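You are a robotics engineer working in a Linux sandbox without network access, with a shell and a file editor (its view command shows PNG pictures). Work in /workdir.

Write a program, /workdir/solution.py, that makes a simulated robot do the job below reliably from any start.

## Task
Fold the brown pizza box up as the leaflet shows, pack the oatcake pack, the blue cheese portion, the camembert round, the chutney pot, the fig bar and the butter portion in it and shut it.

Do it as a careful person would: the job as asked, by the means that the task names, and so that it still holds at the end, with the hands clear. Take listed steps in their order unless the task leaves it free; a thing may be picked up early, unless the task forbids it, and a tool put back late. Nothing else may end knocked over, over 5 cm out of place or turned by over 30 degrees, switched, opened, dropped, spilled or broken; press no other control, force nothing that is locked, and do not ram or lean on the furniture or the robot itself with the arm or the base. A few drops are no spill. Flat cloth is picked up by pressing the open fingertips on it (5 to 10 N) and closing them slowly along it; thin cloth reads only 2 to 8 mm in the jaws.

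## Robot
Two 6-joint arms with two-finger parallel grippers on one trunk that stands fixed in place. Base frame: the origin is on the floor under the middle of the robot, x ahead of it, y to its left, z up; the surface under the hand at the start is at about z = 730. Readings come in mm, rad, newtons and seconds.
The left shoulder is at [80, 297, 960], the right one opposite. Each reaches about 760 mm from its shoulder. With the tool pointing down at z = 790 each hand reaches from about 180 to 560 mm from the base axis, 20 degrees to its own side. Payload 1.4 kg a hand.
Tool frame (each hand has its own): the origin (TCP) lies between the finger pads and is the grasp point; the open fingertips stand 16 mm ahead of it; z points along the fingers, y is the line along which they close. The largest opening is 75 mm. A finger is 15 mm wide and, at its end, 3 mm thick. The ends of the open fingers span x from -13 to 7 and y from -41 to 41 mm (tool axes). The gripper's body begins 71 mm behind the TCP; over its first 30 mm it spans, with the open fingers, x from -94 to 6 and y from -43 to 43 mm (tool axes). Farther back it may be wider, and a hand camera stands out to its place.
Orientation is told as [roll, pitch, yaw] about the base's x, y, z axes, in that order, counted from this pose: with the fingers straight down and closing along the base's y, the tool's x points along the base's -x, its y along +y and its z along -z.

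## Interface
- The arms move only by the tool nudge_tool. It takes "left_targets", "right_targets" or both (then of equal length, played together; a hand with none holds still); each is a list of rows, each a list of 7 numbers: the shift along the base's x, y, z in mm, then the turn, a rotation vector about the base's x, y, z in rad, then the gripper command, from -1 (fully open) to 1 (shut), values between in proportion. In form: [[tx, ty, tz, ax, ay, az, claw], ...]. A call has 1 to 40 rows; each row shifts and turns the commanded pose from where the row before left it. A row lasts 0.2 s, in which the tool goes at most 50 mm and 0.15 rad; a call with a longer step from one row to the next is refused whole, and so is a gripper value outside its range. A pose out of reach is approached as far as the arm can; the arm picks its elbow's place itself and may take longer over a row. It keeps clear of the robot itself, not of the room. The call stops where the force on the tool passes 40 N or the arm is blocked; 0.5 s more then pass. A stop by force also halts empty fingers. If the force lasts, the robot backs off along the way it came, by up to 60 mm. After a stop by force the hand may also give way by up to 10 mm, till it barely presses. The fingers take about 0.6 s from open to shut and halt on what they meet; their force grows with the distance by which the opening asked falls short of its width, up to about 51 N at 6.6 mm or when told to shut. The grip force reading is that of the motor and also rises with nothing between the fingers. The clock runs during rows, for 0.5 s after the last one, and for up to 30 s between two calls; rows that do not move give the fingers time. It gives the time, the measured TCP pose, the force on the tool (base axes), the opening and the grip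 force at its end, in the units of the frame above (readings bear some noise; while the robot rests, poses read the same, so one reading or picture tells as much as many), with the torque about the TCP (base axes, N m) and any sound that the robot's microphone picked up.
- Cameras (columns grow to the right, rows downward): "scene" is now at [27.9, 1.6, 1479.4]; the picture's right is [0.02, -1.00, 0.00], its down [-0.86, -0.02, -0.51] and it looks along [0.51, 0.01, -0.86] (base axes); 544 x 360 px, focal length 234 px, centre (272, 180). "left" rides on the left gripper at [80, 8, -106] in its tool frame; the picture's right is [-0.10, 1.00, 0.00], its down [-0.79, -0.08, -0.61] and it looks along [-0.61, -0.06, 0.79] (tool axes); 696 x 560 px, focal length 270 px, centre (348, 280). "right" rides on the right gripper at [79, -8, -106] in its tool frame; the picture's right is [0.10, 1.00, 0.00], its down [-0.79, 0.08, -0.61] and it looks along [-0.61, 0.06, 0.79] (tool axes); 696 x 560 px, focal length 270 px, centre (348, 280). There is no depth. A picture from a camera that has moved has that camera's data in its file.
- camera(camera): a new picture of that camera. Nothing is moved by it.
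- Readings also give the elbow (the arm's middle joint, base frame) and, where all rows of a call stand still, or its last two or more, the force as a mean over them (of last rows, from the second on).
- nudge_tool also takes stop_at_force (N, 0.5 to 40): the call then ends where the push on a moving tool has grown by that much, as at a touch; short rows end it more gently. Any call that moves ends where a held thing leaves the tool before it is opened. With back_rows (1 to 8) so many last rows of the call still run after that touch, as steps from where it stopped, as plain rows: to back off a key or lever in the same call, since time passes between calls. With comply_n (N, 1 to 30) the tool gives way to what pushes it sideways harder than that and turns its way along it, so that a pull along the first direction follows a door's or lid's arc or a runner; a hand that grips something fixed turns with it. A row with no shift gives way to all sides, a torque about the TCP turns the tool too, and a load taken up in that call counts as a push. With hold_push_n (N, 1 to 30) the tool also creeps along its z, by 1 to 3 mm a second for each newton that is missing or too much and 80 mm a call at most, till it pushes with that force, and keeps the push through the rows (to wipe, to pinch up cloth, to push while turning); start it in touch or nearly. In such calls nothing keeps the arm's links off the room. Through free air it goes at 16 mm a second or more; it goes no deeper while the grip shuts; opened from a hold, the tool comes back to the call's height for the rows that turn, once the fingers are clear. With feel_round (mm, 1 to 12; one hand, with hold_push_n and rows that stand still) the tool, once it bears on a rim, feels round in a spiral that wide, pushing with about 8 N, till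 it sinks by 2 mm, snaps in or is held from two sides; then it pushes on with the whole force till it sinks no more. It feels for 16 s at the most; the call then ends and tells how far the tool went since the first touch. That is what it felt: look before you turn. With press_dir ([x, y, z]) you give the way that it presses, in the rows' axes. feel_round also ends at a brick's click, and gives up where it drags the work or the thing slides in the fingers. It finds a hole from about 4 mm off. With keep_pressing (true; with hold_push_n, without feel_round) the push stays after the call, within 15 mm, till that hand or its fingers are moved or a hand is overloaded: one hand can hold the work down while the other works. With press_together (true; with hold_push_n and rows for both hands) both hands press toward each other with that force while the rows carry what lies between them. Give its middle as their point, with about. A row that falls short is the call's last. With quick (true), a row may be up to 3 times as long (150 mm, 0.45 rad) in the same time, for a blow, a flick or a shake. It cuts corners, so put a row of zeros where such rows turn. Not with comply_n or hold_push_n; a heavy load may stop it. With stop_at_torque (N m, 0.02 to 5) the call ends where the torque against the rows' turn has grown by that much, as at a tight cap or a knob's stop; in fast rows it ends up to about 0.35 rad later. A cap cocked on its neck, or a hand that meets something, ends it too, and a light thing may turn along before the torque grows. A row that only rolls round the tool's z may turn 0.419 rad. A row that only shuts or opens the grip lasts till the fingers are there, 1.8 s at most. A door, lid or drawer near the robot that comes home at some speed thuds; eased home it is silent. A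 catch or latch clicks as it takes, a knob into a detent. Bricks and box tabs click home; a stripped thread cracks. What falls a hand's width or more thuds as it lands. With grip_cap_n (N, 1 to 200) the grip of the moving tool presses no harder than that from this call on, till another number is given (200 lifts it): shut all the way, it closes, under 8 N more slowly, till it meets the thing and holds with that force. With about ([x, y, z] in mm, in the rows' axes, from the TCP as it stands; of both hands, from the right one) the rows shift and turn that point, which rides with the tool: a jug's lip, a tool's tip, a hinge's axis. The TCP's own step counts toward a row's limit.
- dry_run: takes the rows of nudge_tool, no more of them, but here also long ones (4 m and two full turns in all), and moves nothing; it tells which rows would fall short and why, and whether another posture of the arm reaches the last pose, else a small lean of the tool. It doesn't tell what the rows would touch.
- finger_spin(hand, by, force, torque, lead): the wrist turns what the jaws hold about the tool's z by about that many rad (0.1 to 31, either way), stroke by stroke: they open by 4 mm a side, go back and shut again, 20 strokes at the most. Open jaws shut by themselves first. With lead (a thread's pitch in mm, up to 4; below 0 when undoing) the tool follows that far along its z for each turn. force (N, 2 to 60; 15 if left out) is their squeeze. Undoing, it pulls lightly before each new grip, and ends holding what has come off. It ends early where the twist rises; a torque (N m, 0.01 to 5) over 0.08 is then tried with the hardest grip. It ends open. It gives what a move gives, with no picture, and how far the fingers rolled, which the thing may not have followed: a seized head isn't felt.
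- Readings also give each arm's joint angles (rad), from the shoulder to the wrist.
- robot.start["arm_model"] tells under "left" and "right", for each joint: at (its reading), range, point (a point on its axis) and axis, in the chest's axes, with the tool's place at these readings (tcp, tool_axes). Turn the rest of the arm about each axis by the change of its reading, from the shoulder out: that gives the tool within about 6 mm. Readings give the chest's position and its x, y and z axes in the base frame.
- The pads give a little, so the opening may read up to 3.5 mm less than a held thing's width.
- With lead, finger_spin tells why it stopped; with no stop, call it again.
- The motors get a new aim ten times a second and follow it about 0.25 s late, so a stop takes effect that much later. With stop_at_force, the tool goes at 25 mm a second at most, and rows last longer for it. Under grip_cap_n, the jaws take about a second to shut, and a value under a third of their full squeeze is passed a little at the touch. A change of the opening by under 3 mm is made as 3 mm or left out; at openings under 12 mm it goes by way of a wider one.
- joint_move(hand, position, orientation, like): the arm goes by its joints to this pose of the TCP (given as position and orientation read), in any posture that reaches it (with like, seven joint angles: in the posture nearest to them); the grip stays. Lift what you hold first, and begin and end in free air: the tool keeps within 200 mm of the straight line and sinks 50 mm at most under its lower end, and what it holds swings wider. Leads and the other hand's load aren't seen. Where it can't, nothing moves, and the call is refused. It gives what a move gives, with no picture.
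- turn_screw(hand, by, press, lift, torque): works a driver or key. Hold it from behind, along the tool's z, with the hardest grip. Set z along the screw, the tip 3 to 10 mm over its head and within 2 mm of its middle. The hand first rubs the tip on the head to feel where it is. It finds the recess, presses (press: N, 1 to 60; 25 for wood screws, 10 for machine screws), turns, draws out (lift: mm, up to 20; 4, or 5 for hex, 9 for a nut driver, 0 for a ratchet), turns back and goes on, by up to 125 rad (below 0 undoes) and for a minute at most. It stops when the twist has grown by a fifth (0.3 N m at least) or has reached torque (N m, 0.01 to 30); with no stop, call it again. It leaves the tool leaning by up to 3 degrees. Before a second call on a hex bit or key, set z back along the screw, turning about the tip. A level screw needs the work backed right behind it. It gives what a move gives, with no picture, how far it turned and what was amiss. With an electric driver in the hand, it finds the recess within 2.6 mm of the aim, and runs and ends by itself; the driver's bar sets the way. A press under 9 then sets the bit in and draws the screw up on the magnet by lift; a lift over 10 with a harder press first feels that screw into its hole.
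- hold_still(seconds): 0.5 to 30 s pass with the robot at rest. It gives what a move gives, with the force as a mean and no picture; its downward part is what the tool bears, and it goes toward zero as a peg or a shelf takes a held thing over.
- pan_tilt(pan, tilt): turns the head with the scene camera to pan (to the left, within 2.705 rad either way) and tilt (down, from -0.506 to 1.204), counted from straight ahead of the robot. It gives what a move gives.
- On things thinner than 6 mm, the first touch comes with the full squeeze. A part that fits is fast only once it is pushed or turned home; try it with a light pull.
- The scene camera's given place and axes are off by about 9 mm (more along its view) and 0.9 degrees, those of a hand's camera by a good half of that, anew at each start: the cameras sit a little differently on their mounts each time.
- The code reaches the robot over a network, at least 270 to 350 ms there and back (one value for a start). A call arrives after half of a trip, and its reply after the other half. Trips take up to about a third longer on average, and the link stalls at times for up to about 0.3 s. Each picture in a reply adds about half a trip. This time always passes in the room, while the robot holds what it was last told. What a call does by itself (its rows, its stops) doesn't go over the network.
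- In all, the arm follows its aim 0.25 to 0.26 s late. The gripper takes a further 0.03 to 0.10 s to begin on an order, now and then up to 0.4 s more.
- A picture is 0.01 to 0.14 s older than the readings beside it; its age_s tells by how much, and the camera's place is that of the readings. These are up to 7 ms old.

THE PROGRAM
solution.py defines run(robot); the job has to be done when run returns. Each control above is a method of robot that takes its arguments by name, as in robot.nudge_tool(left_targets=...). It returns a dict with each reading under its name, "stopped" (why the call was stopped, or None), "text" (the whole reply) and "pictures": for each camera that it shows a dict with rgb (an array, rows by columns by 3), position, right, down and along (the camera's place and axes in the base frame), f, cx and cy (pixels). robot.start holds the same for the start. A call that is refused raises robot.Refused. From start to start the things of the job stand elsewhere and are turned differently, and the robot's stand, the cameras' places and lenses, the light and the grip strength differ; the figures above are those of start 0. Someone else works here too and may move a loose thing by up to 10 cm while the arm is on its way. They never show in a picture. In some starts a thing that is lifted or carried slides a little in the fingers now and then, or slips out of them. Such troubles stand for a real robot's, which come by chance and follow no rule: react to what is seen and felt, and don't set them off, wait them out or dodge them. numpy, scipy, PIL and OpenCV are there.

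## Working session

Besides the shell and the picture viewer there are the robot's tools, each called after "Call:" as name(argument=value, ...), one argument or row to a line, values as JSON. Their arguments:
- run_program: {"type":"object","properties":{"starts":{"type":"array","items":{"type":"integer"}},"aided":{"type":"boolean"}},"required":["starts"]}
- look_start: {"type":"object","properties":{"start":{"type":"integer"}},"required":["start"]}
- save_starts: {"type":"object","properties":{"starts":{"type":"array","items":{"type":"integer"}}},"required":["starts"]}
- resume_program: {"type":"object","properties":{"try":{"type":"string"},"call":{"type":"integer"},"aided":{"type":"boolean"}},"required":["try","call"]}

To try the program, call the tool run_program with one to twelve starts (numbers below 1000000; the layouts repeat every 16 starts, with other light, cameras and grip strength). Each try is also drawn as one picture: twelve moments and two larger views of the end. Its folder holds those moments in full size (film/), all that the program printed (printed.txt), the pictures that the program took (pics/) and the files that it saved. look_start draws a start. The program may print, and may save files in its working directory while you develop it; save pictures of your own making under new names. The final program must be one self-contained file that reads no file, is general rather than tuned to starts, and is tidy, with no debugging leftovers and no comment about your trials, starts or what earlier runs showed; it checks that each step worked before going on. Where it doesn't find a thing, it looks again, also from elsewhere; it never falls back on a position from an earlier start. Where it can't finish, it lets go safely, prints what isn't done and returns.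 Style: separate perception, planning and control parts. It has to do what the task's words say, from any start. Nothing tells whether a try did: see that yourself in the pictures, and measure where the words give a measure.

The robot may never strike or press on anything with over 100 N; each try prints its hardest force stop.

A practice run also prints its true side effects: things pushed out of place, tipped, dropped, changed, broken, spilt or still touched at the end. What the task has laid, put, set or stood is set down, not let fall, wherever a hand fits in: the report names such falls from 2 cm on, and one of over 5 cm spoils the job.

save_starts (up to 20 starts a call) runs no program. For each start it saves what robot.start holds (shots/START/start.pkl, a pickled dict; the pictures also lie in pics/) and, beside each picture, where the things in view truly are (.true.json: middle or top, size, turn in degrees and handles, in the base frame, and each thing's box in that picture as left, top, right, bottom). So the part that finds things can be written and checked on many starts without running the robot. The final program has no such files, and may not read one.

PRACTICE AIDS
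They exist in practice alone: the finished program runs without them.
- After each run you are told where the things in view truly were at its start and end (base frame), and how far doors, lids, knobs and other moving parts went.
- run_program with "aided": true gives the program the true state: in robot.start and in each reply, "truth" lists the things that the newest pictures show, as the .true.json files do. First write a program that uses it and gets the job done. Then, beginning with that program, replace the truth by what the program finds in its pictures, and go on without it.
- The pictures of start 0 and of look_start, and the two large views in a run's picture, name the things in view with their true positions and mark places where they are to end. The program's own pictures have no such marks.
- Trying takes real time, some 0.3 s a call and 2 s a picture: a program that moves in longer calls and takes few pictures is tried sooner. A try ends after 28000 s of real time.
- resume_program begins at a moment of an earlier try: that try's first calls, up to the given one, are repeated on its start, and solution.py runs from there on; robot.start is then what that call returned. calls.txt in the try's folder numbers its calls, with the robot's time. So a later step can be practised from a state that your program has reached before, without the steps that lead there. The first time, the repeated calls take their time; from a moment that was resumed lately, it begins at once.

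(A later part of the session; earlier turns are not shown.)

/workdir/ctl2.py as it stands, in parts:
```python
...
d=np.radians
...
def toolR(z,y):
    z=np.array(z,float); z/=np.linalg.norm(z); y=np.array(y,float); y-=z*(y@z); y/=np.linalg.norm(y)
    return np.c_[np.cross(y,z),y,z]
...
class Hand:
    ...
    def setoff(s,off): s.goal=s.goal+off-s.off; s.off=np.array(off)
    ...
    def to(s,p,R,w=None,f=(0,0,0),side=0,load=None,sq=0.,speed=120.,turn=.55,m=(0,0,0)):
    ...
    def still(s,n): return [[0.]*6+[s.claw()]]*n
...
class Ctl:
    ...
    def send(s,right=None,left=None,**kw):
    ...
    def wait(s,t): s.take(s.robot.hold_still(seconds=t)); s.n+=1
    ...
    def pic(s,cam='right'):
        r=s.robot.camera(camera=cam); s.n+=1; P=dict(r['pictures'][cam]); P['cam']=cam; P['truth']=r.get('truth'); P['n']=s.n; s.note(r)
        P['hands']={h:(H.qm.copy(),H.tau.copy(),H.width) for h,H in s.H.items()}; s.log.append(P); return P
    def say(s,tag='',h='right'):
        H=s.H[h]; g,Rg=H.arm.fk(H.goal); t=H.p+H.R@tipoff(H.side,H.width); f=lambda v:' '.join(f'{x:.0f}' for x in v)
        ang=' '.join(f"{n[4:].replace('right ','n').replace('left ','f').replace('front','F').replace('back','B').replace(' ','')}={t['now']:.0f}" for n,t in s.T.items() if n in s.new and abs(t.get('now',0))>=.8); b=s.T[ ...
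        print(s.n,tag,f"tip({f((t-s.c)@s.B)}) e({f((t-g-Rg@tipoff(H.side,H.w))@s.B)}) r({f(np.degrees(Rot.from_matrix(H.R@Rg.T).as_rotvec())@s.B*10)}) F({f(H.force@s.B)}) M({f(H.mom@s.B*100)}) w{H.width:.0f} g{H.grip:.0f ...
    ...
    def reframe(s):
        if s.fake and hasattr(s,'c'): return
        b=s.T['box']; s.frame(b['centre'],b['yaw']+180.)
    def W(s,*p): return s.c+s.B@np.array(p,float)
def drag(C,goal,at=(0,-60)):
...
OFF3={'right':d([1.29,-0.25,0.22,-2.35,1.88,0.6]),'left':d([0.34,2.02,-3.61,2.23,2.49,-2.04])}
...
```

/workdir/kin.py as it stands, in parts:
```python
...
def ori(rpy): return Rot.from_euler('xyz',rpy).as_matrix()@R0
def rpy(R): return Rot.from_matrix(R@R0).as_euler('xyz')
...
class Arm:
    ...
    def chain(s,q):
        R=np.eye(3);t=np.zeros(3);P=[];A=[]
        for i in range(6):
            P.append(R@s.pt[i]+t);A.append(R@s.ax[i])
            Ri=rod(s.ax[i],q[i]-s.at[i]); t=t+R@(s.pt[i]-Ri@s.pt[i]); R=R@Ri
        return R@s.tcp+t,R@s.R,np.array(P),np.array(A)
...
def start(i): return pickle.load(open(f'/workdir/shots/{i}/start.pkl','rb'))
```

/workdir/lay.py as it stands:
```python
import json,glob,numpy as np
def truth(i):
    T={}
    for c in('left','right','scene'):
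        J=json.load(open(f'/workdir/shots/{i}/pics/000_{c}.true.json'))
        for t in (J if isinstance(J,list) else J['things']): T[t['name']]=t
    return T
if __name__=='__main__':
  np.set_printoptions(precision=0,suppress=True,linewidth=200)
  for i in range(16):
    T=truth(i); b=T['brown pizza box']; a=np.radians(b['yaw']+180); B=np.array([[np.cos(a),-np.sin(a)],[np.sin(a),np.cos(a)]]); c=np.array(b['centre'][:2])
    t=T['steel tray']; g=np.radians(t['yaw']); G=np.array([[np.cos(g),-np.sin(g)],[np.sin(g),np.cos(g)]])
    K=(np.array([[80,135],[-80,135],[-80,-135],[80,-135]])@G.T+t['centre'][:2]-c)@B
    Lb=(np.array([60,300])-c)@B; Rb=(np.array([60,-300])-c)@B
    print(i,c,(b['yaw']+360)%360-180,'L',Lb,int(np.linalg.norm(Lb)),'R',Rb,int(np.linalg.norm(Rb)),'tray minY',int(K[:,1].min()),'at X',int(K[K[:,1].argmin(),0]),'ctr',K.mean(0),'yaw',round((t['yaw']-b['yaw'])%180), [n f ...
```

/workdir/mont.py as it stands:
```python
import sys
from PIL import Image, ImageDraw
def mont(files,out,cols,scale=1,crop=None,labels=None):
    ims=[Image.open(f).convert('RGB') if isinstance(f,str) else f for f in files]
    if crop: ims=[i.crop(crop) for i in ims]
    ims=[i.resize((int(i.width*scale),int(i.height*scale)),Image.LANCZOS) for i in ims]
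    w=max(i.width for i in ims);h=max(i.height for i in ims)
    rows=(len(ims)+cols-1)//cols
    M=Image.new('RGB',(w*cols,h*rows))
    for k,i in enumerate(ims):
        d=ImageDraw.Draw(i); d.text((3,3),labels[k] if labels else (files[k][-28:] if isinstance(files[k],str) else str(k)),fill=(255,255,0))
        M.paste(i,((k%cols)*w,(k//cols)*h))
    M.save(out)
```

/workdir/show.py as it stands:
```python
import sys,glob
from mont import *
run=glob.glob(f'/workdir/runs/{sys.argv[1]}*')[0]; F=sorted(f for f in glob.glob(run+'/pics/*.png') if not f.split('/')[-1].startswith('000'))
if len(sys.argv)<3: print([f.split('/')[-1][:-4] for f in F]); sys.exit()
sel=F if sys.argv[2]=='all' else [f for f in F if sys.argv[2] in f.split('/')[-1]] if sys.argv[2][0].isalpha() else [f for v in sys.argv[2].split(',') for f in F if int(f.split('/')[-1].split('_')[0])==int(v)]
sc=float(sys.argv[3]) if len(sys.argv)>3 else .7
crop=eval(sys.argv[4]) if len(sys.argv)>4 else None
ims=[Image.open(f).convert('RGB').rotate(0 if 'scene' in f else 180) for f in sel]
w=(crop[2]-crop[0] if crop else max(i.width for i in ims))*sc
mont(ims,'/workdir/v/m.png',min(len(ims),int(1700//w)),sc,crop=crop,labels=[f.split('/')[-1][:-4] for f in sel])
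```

View /workdir/v/top.png

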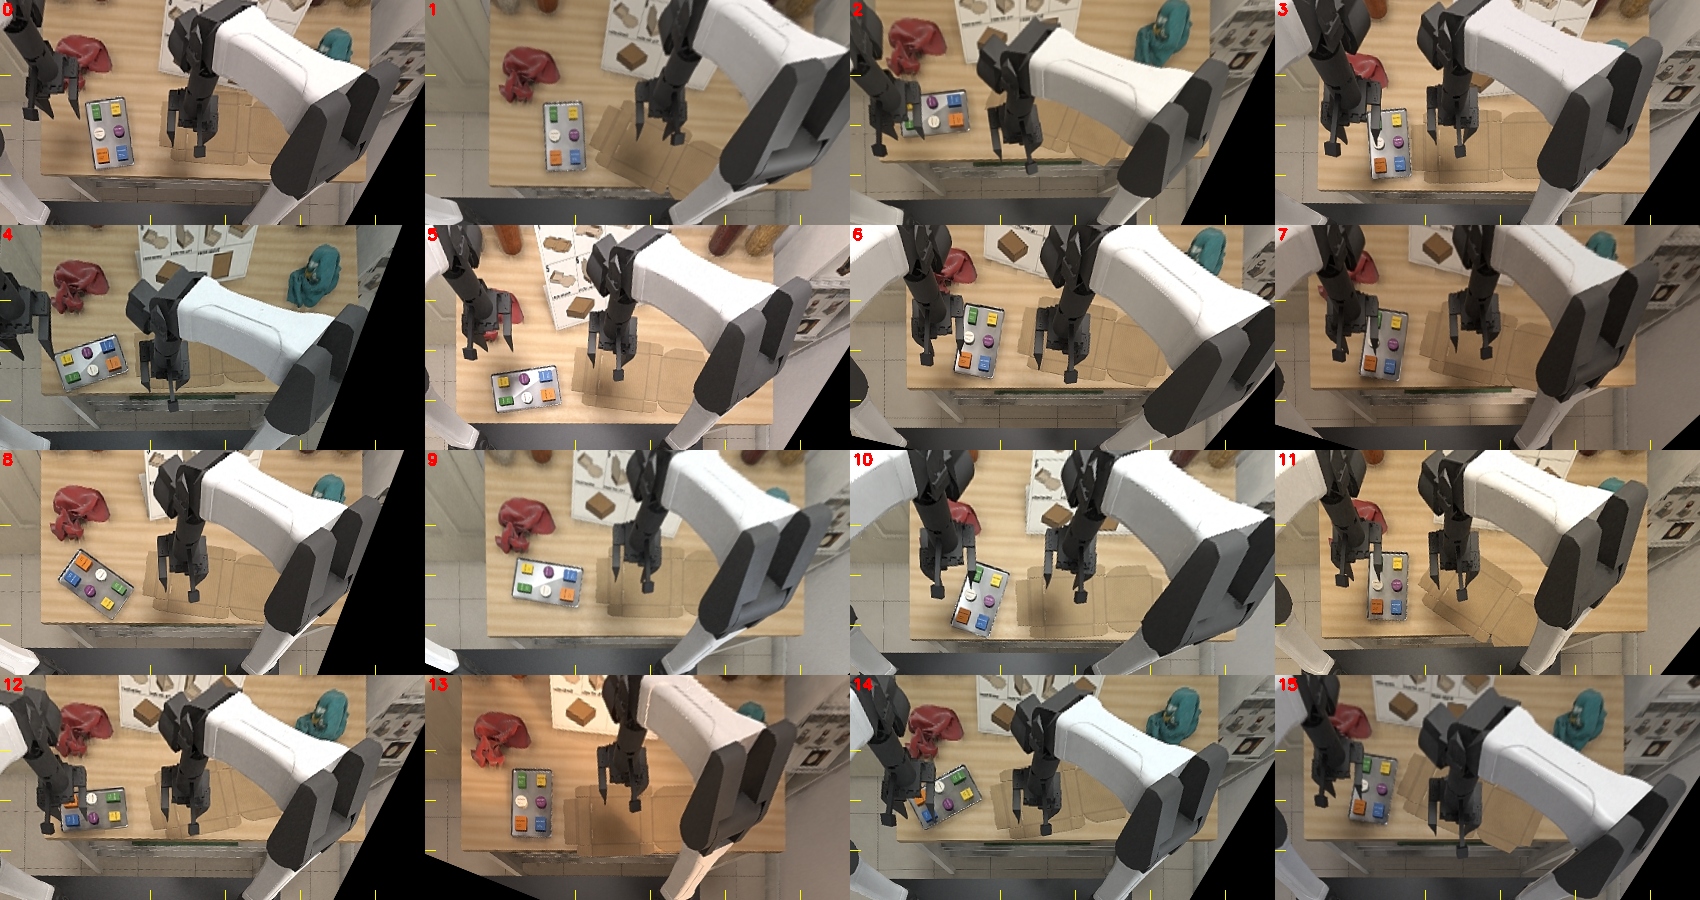

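```bash
cd /workdir
cat > prim.py <<'E'
UP=np.array([0,0,1.])
def ang(C,n,k): return k if C.fake else C.T['box '+n]['now']
class Crease:
    def __init__(s,c,e,L,sgn): s.c,s.e,s.L,s.sgn=c,np.array(e,float),L,sgn
    def R(s,ph): return toolR(s.e*np.sin(d(ph))-UP*np.cos(d(ph)),-s.sgn*s.e)
    def wv(s,a,th,ph):
        x,z=a+s.L*np.cos(d(th))+1.5*np.sin(d(th)),s.L*np.sin(d(th))-1.5*np.cos(d(th))-1.5
        return x*np.cos(d(ph))+z*np.sin(d(ph)),-x*np.sin(d(ph))+z*np.cos(d(ph))
def land(C,H,K,a,th0,ph,N,load,w=75):
    p=K.c-a*K.e; g=K.sgn
    C.send(H.to(p+UP*max(60,H.p[2]-760),K.R(ph),w,side=g,speed=200,turn=.7)+H.to(p+UP*6,K.R(ph),side=g,speed=90)+H.to(p,K.R(ph),f=-N*UP,side=g,load=g*load)); return p
def leave(C,H,K,p,ph,w,name):
    g=K.sgn
    C.send(H.to(p,K.R(ph),H.width,f=-8*UP,side=g,sq=2)+H.to(p,K.R(ph),w,f=-8*UP,side=g),grip_cap_n=200)
    C.send(H.to(p+UP*5,K.R(ph),side=g)+H.to(p+UP*65,K.R(0),side=g)); C.pic(); C.say(name+' up'); C.reframe()
def lift(C,H,K,name,a=18,N=22,S=15,top=20):
    g=K.sgn; p=land(C,H,K,a,0,-3,N,.4); F=-N*UP-2*K.e
    C.send(H.to(p,K.R(-3),K.L+a-2,f=F,side=g,load=.6*g,sq=8)+H.still(2),grip_cap_n=S); C.say(name+' closed'); w=H.width
    C.send(H.to(p,K.R(8),w,f=F,side=g,sq=25,turn=.14)+H.to(p,K.R(top),w,f=F,side=g,sq=25,turn=.25)); C.pic(); C.say(name+' rolled')
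    leave(C,H,K,p,top,75,name)
def corner(C,H,K,th0,top,name):
    g=K.sgn; a,N=(10,20) if th0<20 else (4,15); F=-N*UP; w=K.wv(a,th0,-3)[0]; p=land(C,H,K,a,th0,-3,N,.6 if th0<15 else 1,min(w+16,75))
    C.send(H.to(p,K.R(-3),w,f=F,side=g,sq=10)+H.still(2),grip_cap_n=14); C.say(name+' closed')
    C.send(H.to(p,K.R(15),H.width,f=F,side=g,sq=20,turn=.3)); C.say(name+' r15'); p=K.c-K.e
    C.send(H.to(p,K.R(top),H.width,f=-12*UP,side=g,sq=75,m=.3*np.cross(K.e,UP),turn=.3)+H.still(4),grip_cap_n=25); C.pic(); C.say(name+' top')
    leave(C,H,K,K.c-4*K.e,top-25 if H.width>25 else 0,65,name)
def finish(C,H,K,th0,th1,name,a=36,top=25,N=18,hold=8):
    g=K.sgn; F=-N*UP; p=land(C,H,K,a,th0,0,N,1,min(K.wv(a,th0,0)[0]+16,75)); rows=[]
    for th in np.linspace(th0,th1,14):
        ph=np.interp(th,[th0,th1-10],[0,top]); rows+=H.to(p,K.R(ph),max(K.wv(a,th,ph)[0],0),f=F,side=g)
    C.send(rows+H.still(2),grip_cap_n=20); C.pic(); C.say(name+f' w{H.w:.0f}'); C.wait(hold)
    leave(C,H,K,p,5,62,name)
def side(C,H,sx,n,top):
    K=lambda: Crease(C.W(94*sx,0,3),sx*C.B[:,0],49,sx); th=ang(C,n,0)
    for k in range(6):
        if th<6: lift(C,H,K(),n+' lift'); th=ang(C,n,10)
        elif th<52: corner(C,H,K(),th,top,n+' corner'); th=ang(C,n,th+25)
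        elif th<82: finish(C,H,K(),th,155,n+' finish'); th=ang(C,n,88)
E
cat > mk.sh <<'E'
#!/bin/bash
(cat kin.py; sed '/^def pinch/,$d' ctl2.py; cat prim.py $1.py) > solution.py; python3 fake.py ${2:-3} 2>&1 | grep -E 'IK short|REFUSED|PLATE|ARMGAP|Error|Traceback|File|END' | head -${3:-12}
E
cat > e23.py <<'E'
def run(robot):
    C=Ctl(robot); H=C.Rt; H.setoff(OFF3['right']); C.L.setoff(OFF3['left']); C.reframe(); W=C.W
    drag(C,np.array([415,-260.]),at=(0,-70)); C.send(H.to(W(60,-20,80),ori(d([0,0,60])),speed=200)); C.pic()
    side(C,H,1,'left side',45)
    C.send(H.to(W(-50,0,90),ori(d([0,0,90])),speed=200)); C.pic()
    side(C,H,-1,'right side',38)
E
./mk.sh e23 3
```

```text
END 68 117.00000000000001
```

Call:
run_program(
  starts=[3],
  aided=true,
)

```text
start 3: the program crashed; ended at 122 s after 58 calls; force stops 1, the hardest at 40 N; side effects: graze right side is still touched; picture: runs/029_start3/film.png
truly, at the start (base frame, mm): brown pizza box middle [419.0, -136.0, 731.0], turned -179.0 degrees; oatcake pack middle [337.0, 185.0, 743.0], turned -85.0 degrees; brown pizza box inside top [419.0, -138.0, 733.0], turned -179.0 degrees; blue cheese portion middle [343.0, 109.0, 742.0], turned -85.0 degrees; camembert round middle [422.0, 192.0, 743.0], turned -85.0 degrees; chutney pot middle [428.0, 117.0, 743.0], turned -85.0 degrees; fig bar middle [506.0, 200.0, 742.0], turned -85.0 degrees; butter portion middle [513.0, 124.0, 742.0], turned -85.0 degrees; brown pizza box right front ear middle [297.0, -14.0, 731.0], turned to -0.0 degrees (shut 90.0, open 0.0); brown pizza box right side middle [300.0, -139.0, 731.0], turned to 0.0 degrees (shut 90.0, open 0.0); brown pizza box front wall middle [415.0, -12.0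, 731.0], turned to -0.0 degrees (shut 90.0, open 0.0); brown pizza box wall top middle [415.0, 15.0, 731.0], turned to -0.0 degrees (shut 90.0, open 0.0); brown pizza box inner wall middle [414.0, 43.0, 731.0], turned to 0.0 degrees (shut 90.0, open 0.0); brown pizza box right back ear middle [303.0, -262.0, 731.0], turned to 0.0 degrees (shut 90.0, open 0.0); steel tray middle [425.0, 154.0, 736.0], turned -85.0 degrees; brown pizza box left front ear middle [534.0, -8.0, 731.0], turned to -0.0 degrees (shut 90.0, open 0.0)
truly, at the end (base frame, mm): brown pizza box middle [382.0, -264.0, 731.0], turned -173.0 degrees; oatcake pack middle [337.0, 185.0, 743.0], turned -85.0 degrees; brown pizza box inside top [382.0, -266.0, 733.0], turned -173.0 degrees; blue cheese portion middle [343.0, 109.0, 742.0], turned -85.0 degrees; camembert round middle [422.0, 192.0, 743.0], turned -85.0 degrees; chutney pot middle [428.0, 117.0, 743.0], turned -85.0 degrees; fig bar middle [506.0, 200.0, 742.0], turned -85.0 degrees; butter portion middle [513.0, 124.0, 742.0], turned -85.0 degrees; brown pizza box right side middle [264.0, -279.0, 731.0], turned to 0.0 degrees (shut 90.0, open 0.0); brown pizza box right back ear middle [280.0, -401.0, 732.0], turned to 0.4 degrees (shut 90.0, open 0.0); brown pizza box right front ear middle [248.0, -155.0, 732.0], turned to 0.4 degrees (shut 90.0, open 0.0); brown pizza box back wall middle [397.0, -387.0, 731.0], turned to 0.0 degrees (shut 90.0, open 0.0); brown pizza box front wall middle [366.0, -141.0, 732.0], turned to 0.2 degrees (shut 90.0, open 0.0); brown pizza box wall top middle [363.0, -113.0, 732.0], turned to -0.1 degrees (shut 90.0, open 0.0); brown pizza box inner wall middle [359.0, -86.0, 732.0], turned to -0.0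 degrees (shut 90.0, open 0.0); brown pizza box left side middle [484.0, -251.0, 754.0], turned to 67.5 degrees (shut 90.0, open 0.0)
truly, parts that move: brown pizza box right front ear turns from 90 (shut) to 0 (open) degrees: -0 at the start, -0 to 0.4 on the way, 0.4 at the end; brown pizza box right side turns from 90 (shut) to 0 (open) degrees: 0 at the start, 0 to 0.3 on the way, 0 at the end; brown pizza box front wall turns from 90 (shut) to 0 (open) degrees: -0 at the start, -0 to 0.6 on the way, 0.2 at the end; brown pizza box wall top turns from 90 (shut) to 0 (open) degrees: -0 at the start, -0.1 to -0 on the way, -0.1 at the end; brown pizza box inner wall turns from 90 (shut) to 0 (open) degrees: 0 at the start, 0 to 0 on the way, -0 at the end; brown pizza box right back ear turns from 90 (shut) to 0 (open) degrees: 0 at the start, 0 to 0.4 on the way, 0.4 at the end; brown pizza box left front ear turns from 90 (shut) to 0 (open) degrees: -0 at the start, -0.1 to -0 on the way, -0.1 at the end; brown pizza box back wall turns from 90 (shut) to 0 (open) degrees: -0 at the start, -0 to 0.1 on the way, 0 at the end
) e(-6 0 -6) r(1 9 2) F(0 -0 -2) M(-2 -4 -6) w62 g0 | fside=27 [386 -263 6 t0]
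49 left side corner closed tip(93 4 -0) e(3 4 -3) r(7 -9 5) F(2 0 13) M(-11 20 -2) w44 g3 | fside=32 [385 -263 6 t0]
50 left side corner r15 tip(96 4 1) e(6 4 -2) r(11 -8 3) F(5 -0 14) M(9 20 2) w38 g12 | fside=53 [384 -263 6 t0]
52 left side corner top tip(92 3 3) e(-1 3 -0) r(6 32 8) F(2 -1 18) M(36 137 -2) w3 g26 | fside=127 [382 -264 7 t0]
55 left side corner up tip(84 -1 61) e(-6 -1 -7) r(-0 17 4) F(-0 -0 -3) M(6 -8 -5) w65 g0 | fside=68 [382 -264 7 t0]
EXTRA 58 right hand out of reach, approached as far as the arm can row 8 (row 8: the arm would meet the robot's body; short by 5.0 mm and 0.017 rad)
Traceback (most recent call last):
  File "solution.py", line 185, in run
    side(C,H,-1,'right side',38)
    ~~~~^^^^^^^^^^^^^^^^^^^^^^^^
  File "solution.py", line 177, in side
    if th<6: lift(C,H,K(),n+' lift'); th=ang(C,n,10)
             ~~~~^^^^^^^^^^^^^^^^^^^
  File "solution.py", line 158, in lift
    g=K.sgn; p=land(C,H,K,a,0,-3,N,.4); F=-N*UP-2*K.e
               ~~~~^^^^^^^^^^^^^^^^^^^
  File "solution.py", line 152, in land
    C.send(H.to(p+UP*max(60,H.p[2]-760),K.R(ph),w,side=g,speed=200,turn=.7)+H.to(p+UP*6,K.R(ph),side=g,speed=90)+H.to(p,K.R(ph),f=-N*UP,side=g,load=g*load)); return p
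    ~~~~~~^^^^^^^^^^^^^^^^^^^^^^^^^^^^^^^^^^^^^^^^^^^^^^^^^^^^^^^^^^^^^^^^^^^^^^^^^^^^^^^^^^^^^^^^^^^^^^^^^^^^^^^^^^^^^^^^^^^^^^^^^^^^^^^^^^^^^^^^^^^^^^^^^^
  File "solution.py", line 104, in send
    r=s.robot.nudge_tool(**{h+'_targets':v[k:k+40] for h,v in rows.items()},**kw); s.n+=1; s.take(r)
                                                                                           ~~~~~~^^^
  File "solution.py", line 117, in take
    if k not in ('stopped','text','time_s','chest position','chest axes','head pan, tilt','truth','pictures') and not k.startswith(('left_','right_')) and 'joints allow' not in k and not k.startswith('stop'): print('EXTRA',s.n,k,v); assert 'out of reach' not in k
                                                                                                                                                                                                                                                ^^^^^^^^^^^^^^^^^^^^^^^
AssertionError
```

```bash
cd /workdir; head -32 runs/029_start3/printed.txt | cut -c1-170; python3 - <<'E'
from kin import *
np.set_printoptions(precision=2,suppress=True,linewidth=170)
A=Arm(start(3),'right'); S=pickle.load(open('runs/029_start3/states.pkl','rb'))
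for k in sorted(S)[-1:]:
    s=S[k]['right']; p,R,P,X=A.chain(s['cq']); print(k,s['cq'],p,rpy(R)); print(P.round())
E
```

```text
7 dragged tip(3 -139 61) e(3 -1 -2) r(2 -6 -1) F(1 -0 -2) M(-8 -5 2) w75 g0 |  [415 -257 0 t0]
11 left side lift closed tip(80 2 -0) e(4 2 -3) r(4 -8 -0) F(6 -1 20) M(-21 49 4) w67 g14 |  [416 -257 0 t0]
13 left side lift rolled tip(80 1 1) e(4 1 -2) r(10 -4 3) F(7 0 17) M(-1 52 7) w63 g10 | fside=32 [415 -257 0 t0]
16 left side lift up tip(88 2 70) e(12 2 2) r(3 -28 1) F(-8 -0 1) M(-6 -4 -8) w75 g0 | fside=12 [414 -257 1 t0]
18 left side corner closed tip(88 4 -0) e(4 4 -3) r(8 -12 2) F(-1 -1 17) M(-12 33 5) w58 g14 | fside=12 [415 -257 0 t0]
19 left side corner r15 tip(93 5 1) e(9 5 -2) r(13 -12 3) F(2 -0 15) M(-9 39 3) w49 g4 | fside=30 [411 -258 1 t0]
21 left side corner top tip(99 4 11) e(6 4 8) r(12 -9 3) F(-2 0 17) M(29 42 -6) w34 g23 | fside=61 [409 -258 1 t0]
24 left side corner up tip(102 3 71) e(12 3 3) r(7 -31 0) F(-10 -0 1) M(-3 -6 -2) w65 g0 | fside=23 [409 -259 2 t0]
26 left side corner closed tip(95 4 -0) e(5 4 -3) r(9 -12 2) F(2 -0 10) M(-13 19 -3) w50 g6 | fside=23 [410 -258 1 t0]
27 left side corner r15 tip(98 5 1) e(8 5 -2) r(14 -8 5) F(5 0 11) M(4 30 4) w42 g9 | fside=44 [409 -258 2 t0]
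29 left side corner top tip(101 3 15) e(8 3 12) r(8 -14 -4) F(-7 0 19) M(40 30 10) w25 g23 | fside=88 [412 -258 2 t0]
STOP stopped in row 10 (right hand): the force on the tool passed its limit
32 left side corner up tip(87 -4 65) e(-3 -4 -3) r(-3 0 -3) F(2 0 -2) M(1 -6 -7) w65 g0 | fside=45 [407 -261 3 t0]
34 left side corner closed tip(85 1 -0) e(-5 1 -3) r(7 -3 -3) F(5 0 15) M(-10 27 1) w42 g2 | fside=53 [409 -261 3 t0]
35 left side corner r15 tip(87 1 1) e(-3 1 -2) r(4 12 -5) F(1 -0 13) M(-7 18 12) w25 g2 | fside=90 [409 -261 3 t0]
37 left side corner top tip(90 0 3) e(-3 0 -0) r(4 12 2) F(-1 -1 16) M(21 41 14) w2 g28 | fside=131 [402 -262 3 t0]
40 left side corner up tip(86 -2 63) e(-4 -2 -5) r(-3 1 -1) F(1 1 -3) M(10 -6 -7) w65 g0 | fside=72 [401 -262 4 t0]
STOP stopped in row 16 (right hand): the arm was blocked (hand on something
43 left side finish w2 tip(61 -0 0) e(-2 0 -1) r(0 0 0) F(1 1 2) M(0 -9 -3) w7 g0 | fside=27 [390 -263 6 t0]
47 left side finish up tip(52 0 62) e(-6 0 -6) r(1 9 2) F(0 -0 -2) M(-2 -4 -6) w62 g0 | fside=27 [386 -263 6 t0]
49 left side corner closed tip(93 4 -0) e(3 4 -3) r(7 -9 5) F(2 0 13) M(-11 20 -2) w44 g3 | fside=32 [385 -263 6 t0]
50 left side corner r15 tip(96 4 1) e(6 4 -2) r(11 -8 3) F(5 -0 14) M(9 20 2) w38 g12 | fside=53 [384 -263 6 t0]
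52 left side corner top tip(92 3 3) e(-1 3 -0) r(6 32 8) F(2 -1 18) M(36 137 -2) w3 g26 | fside=127 [382 -264 7 t0]
55 left side corner up tip(84 -1 61) e(-6 -1 -7) r(-0 17 4) F(-0 -0 -3) M(6 -8 -5) w65 g0 | fside=68 [382 -264 7 t0]
EXTRA 58 right hand out of reach, approached as far as the arm can row 8 (row 8: the arm would meet the robot's body; short by 5.0 mm and 0.017 rad)
Traceback (most recent call last):
  File "solution.py", line 185, in run
    side(C,H,-1,'right side',38)
56 [ 0.25  0.19  2.2   0.76  1.55 -1.31] [ 327.55 -272.78  839.5 ] [ 0.02 -0.02  1.55]
[[  60. -300.  919.]
 [  79. -295.  960.]
 [ 128. -283. 1219.]
 [ 332. -231. 1080.]
 [ 369. -222. 1006.]
 [ 330. -231.  971.]]
```

```bash
cd /workdir; python3 show.py 029 right 0.6 "(100,100,600,500)"; sed -n 38,47p runs/029_start3/calls.txt
```

```text
38 76.2 s nudge_tool
39 78.3 s nudge_tool
40 78.6 s camera
41 81.5 s nudge_tool
42 86.0 s nudge_tool
43 86.4 s camera
44 95.4 s hold_still
45 97.9 s nudge_tool
46 99.9 s nudge_tool
47 100.3 s camera
```

View /workdir/v/m.png

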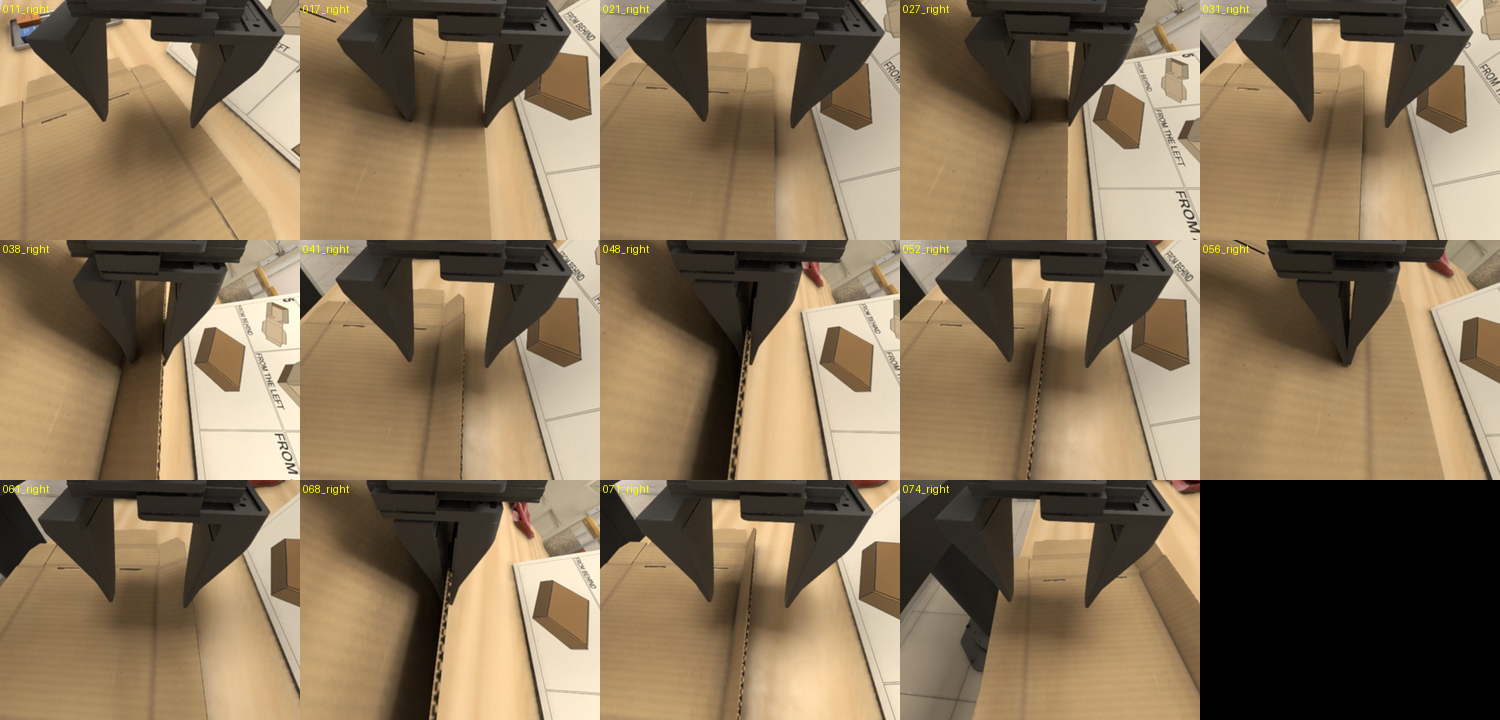

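```bash
cd /workdir; cat > e24.py <<'E'
def run(robot):
    C=Ctl(robot); H=C.Rt; out=[]
    if C.fake: return
    import re
    first=True
    for y in(-400,-300,-200,-100):
      for z in(690,746,810):
        line=[]
        for yaw,ph in((90,-20),(90,0),(90,20),(90,40),(-90,0),(0,0),(0,-25)):
            R=Rot.from_rotvec([0,d(ph),0]).as_matrix()@ori(d([0,0,yaw])); p=np.array([350,y,z])
            rows=[[*(p+[0,0,100]-H.cp),*Rot.from_matrix(R@H.cR.T).as_rotvec(),-1.],[0,0,-100,0,0,0,-1.]]+[[-8.,0,0,0,0,0,-1.]]*26
            r=robot.dry_run(right_targets=[list(map(float,v)) for v in rows]); t=r['text']
            if first: print(t[:600]); first=False
            m=[int(k) for k in re.findall(r"row (\d+): the arm would meet",t)]
            line.append(350-8*(min(m)-3) if m else 0)
        print(y,z,line)
E
./mk.sh e24 3
```

```text
END 0 0
```

```bash
cd /workdir && ls && cat mk.sh && cat e24.py
```

```text
an21.py
an25.py
cal.py
cal2.py
cal3.pkl
ctl.py
ctl2.py
e1.py
e10.py
e11.py
e12.py
e13.py
e14.py
e15.py
e16.py
e17.py
e18.py
e19.py
e2.py
e20.py
e21.py
e22.py
e23.py
e24.py
e3.py
e4.py
e5.py
e6.py
e7.py
e8.py
e9.py
fake.py
fitc.py
kin.py
lay.py
mk.sh
mont.py
pics
prim.py
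reach.py
rect.py
runs
shots
show.py
solution.py
start0
top.py
v
#!/bin/bash
(cat kin.py; sed '/^def pinch/,$d' ctl2.py; cat prim.py $1.py) > solution.py; python3 fake.py ${2:-3} 2>&1 | grep -E 'IK short|REFUSED|PLATE|ARMGAP|Error|Traceback|File|END' | head -${3:-12}
def run(robot):
    C=Ctl(robot); H=C.Rt; out=[]
    if C.fake: return
    import re
    first=True
    for y in(-400,-300,-200,-100):
      for z in(690,746,810):
        line=[]
        for yaw,ph in((90,-20),(90,0),(90,20),(90,40),(-90,0),(0,0),(0,-25)):
            R=Rot.from_rotvec([0,d(ph),0]).as_matrix()@ori(d([0,0,yaw])); p=np.array([350,y,z])
            rows=[[*(p+[0,0,100]-H.cp),*Rot.from_matrix(R@H.cR.T).as_rotvec(),-1.],[0,0,-100,0,0,0,-1.]]+[[-8.,0,0,0,0,0,-1.]]*26
            r=robot.dry_run(right_targets=[list(map(float,v)) for v in rows]); t=r['text']
            if first: print(t[:600]); first=False
            m=[int(k) for k in re.findall(r"row (\d+): the arm would meet",t)]
            line.append(350-8*(min(m)-3) if m else 0)
        print(y,z,line)
```

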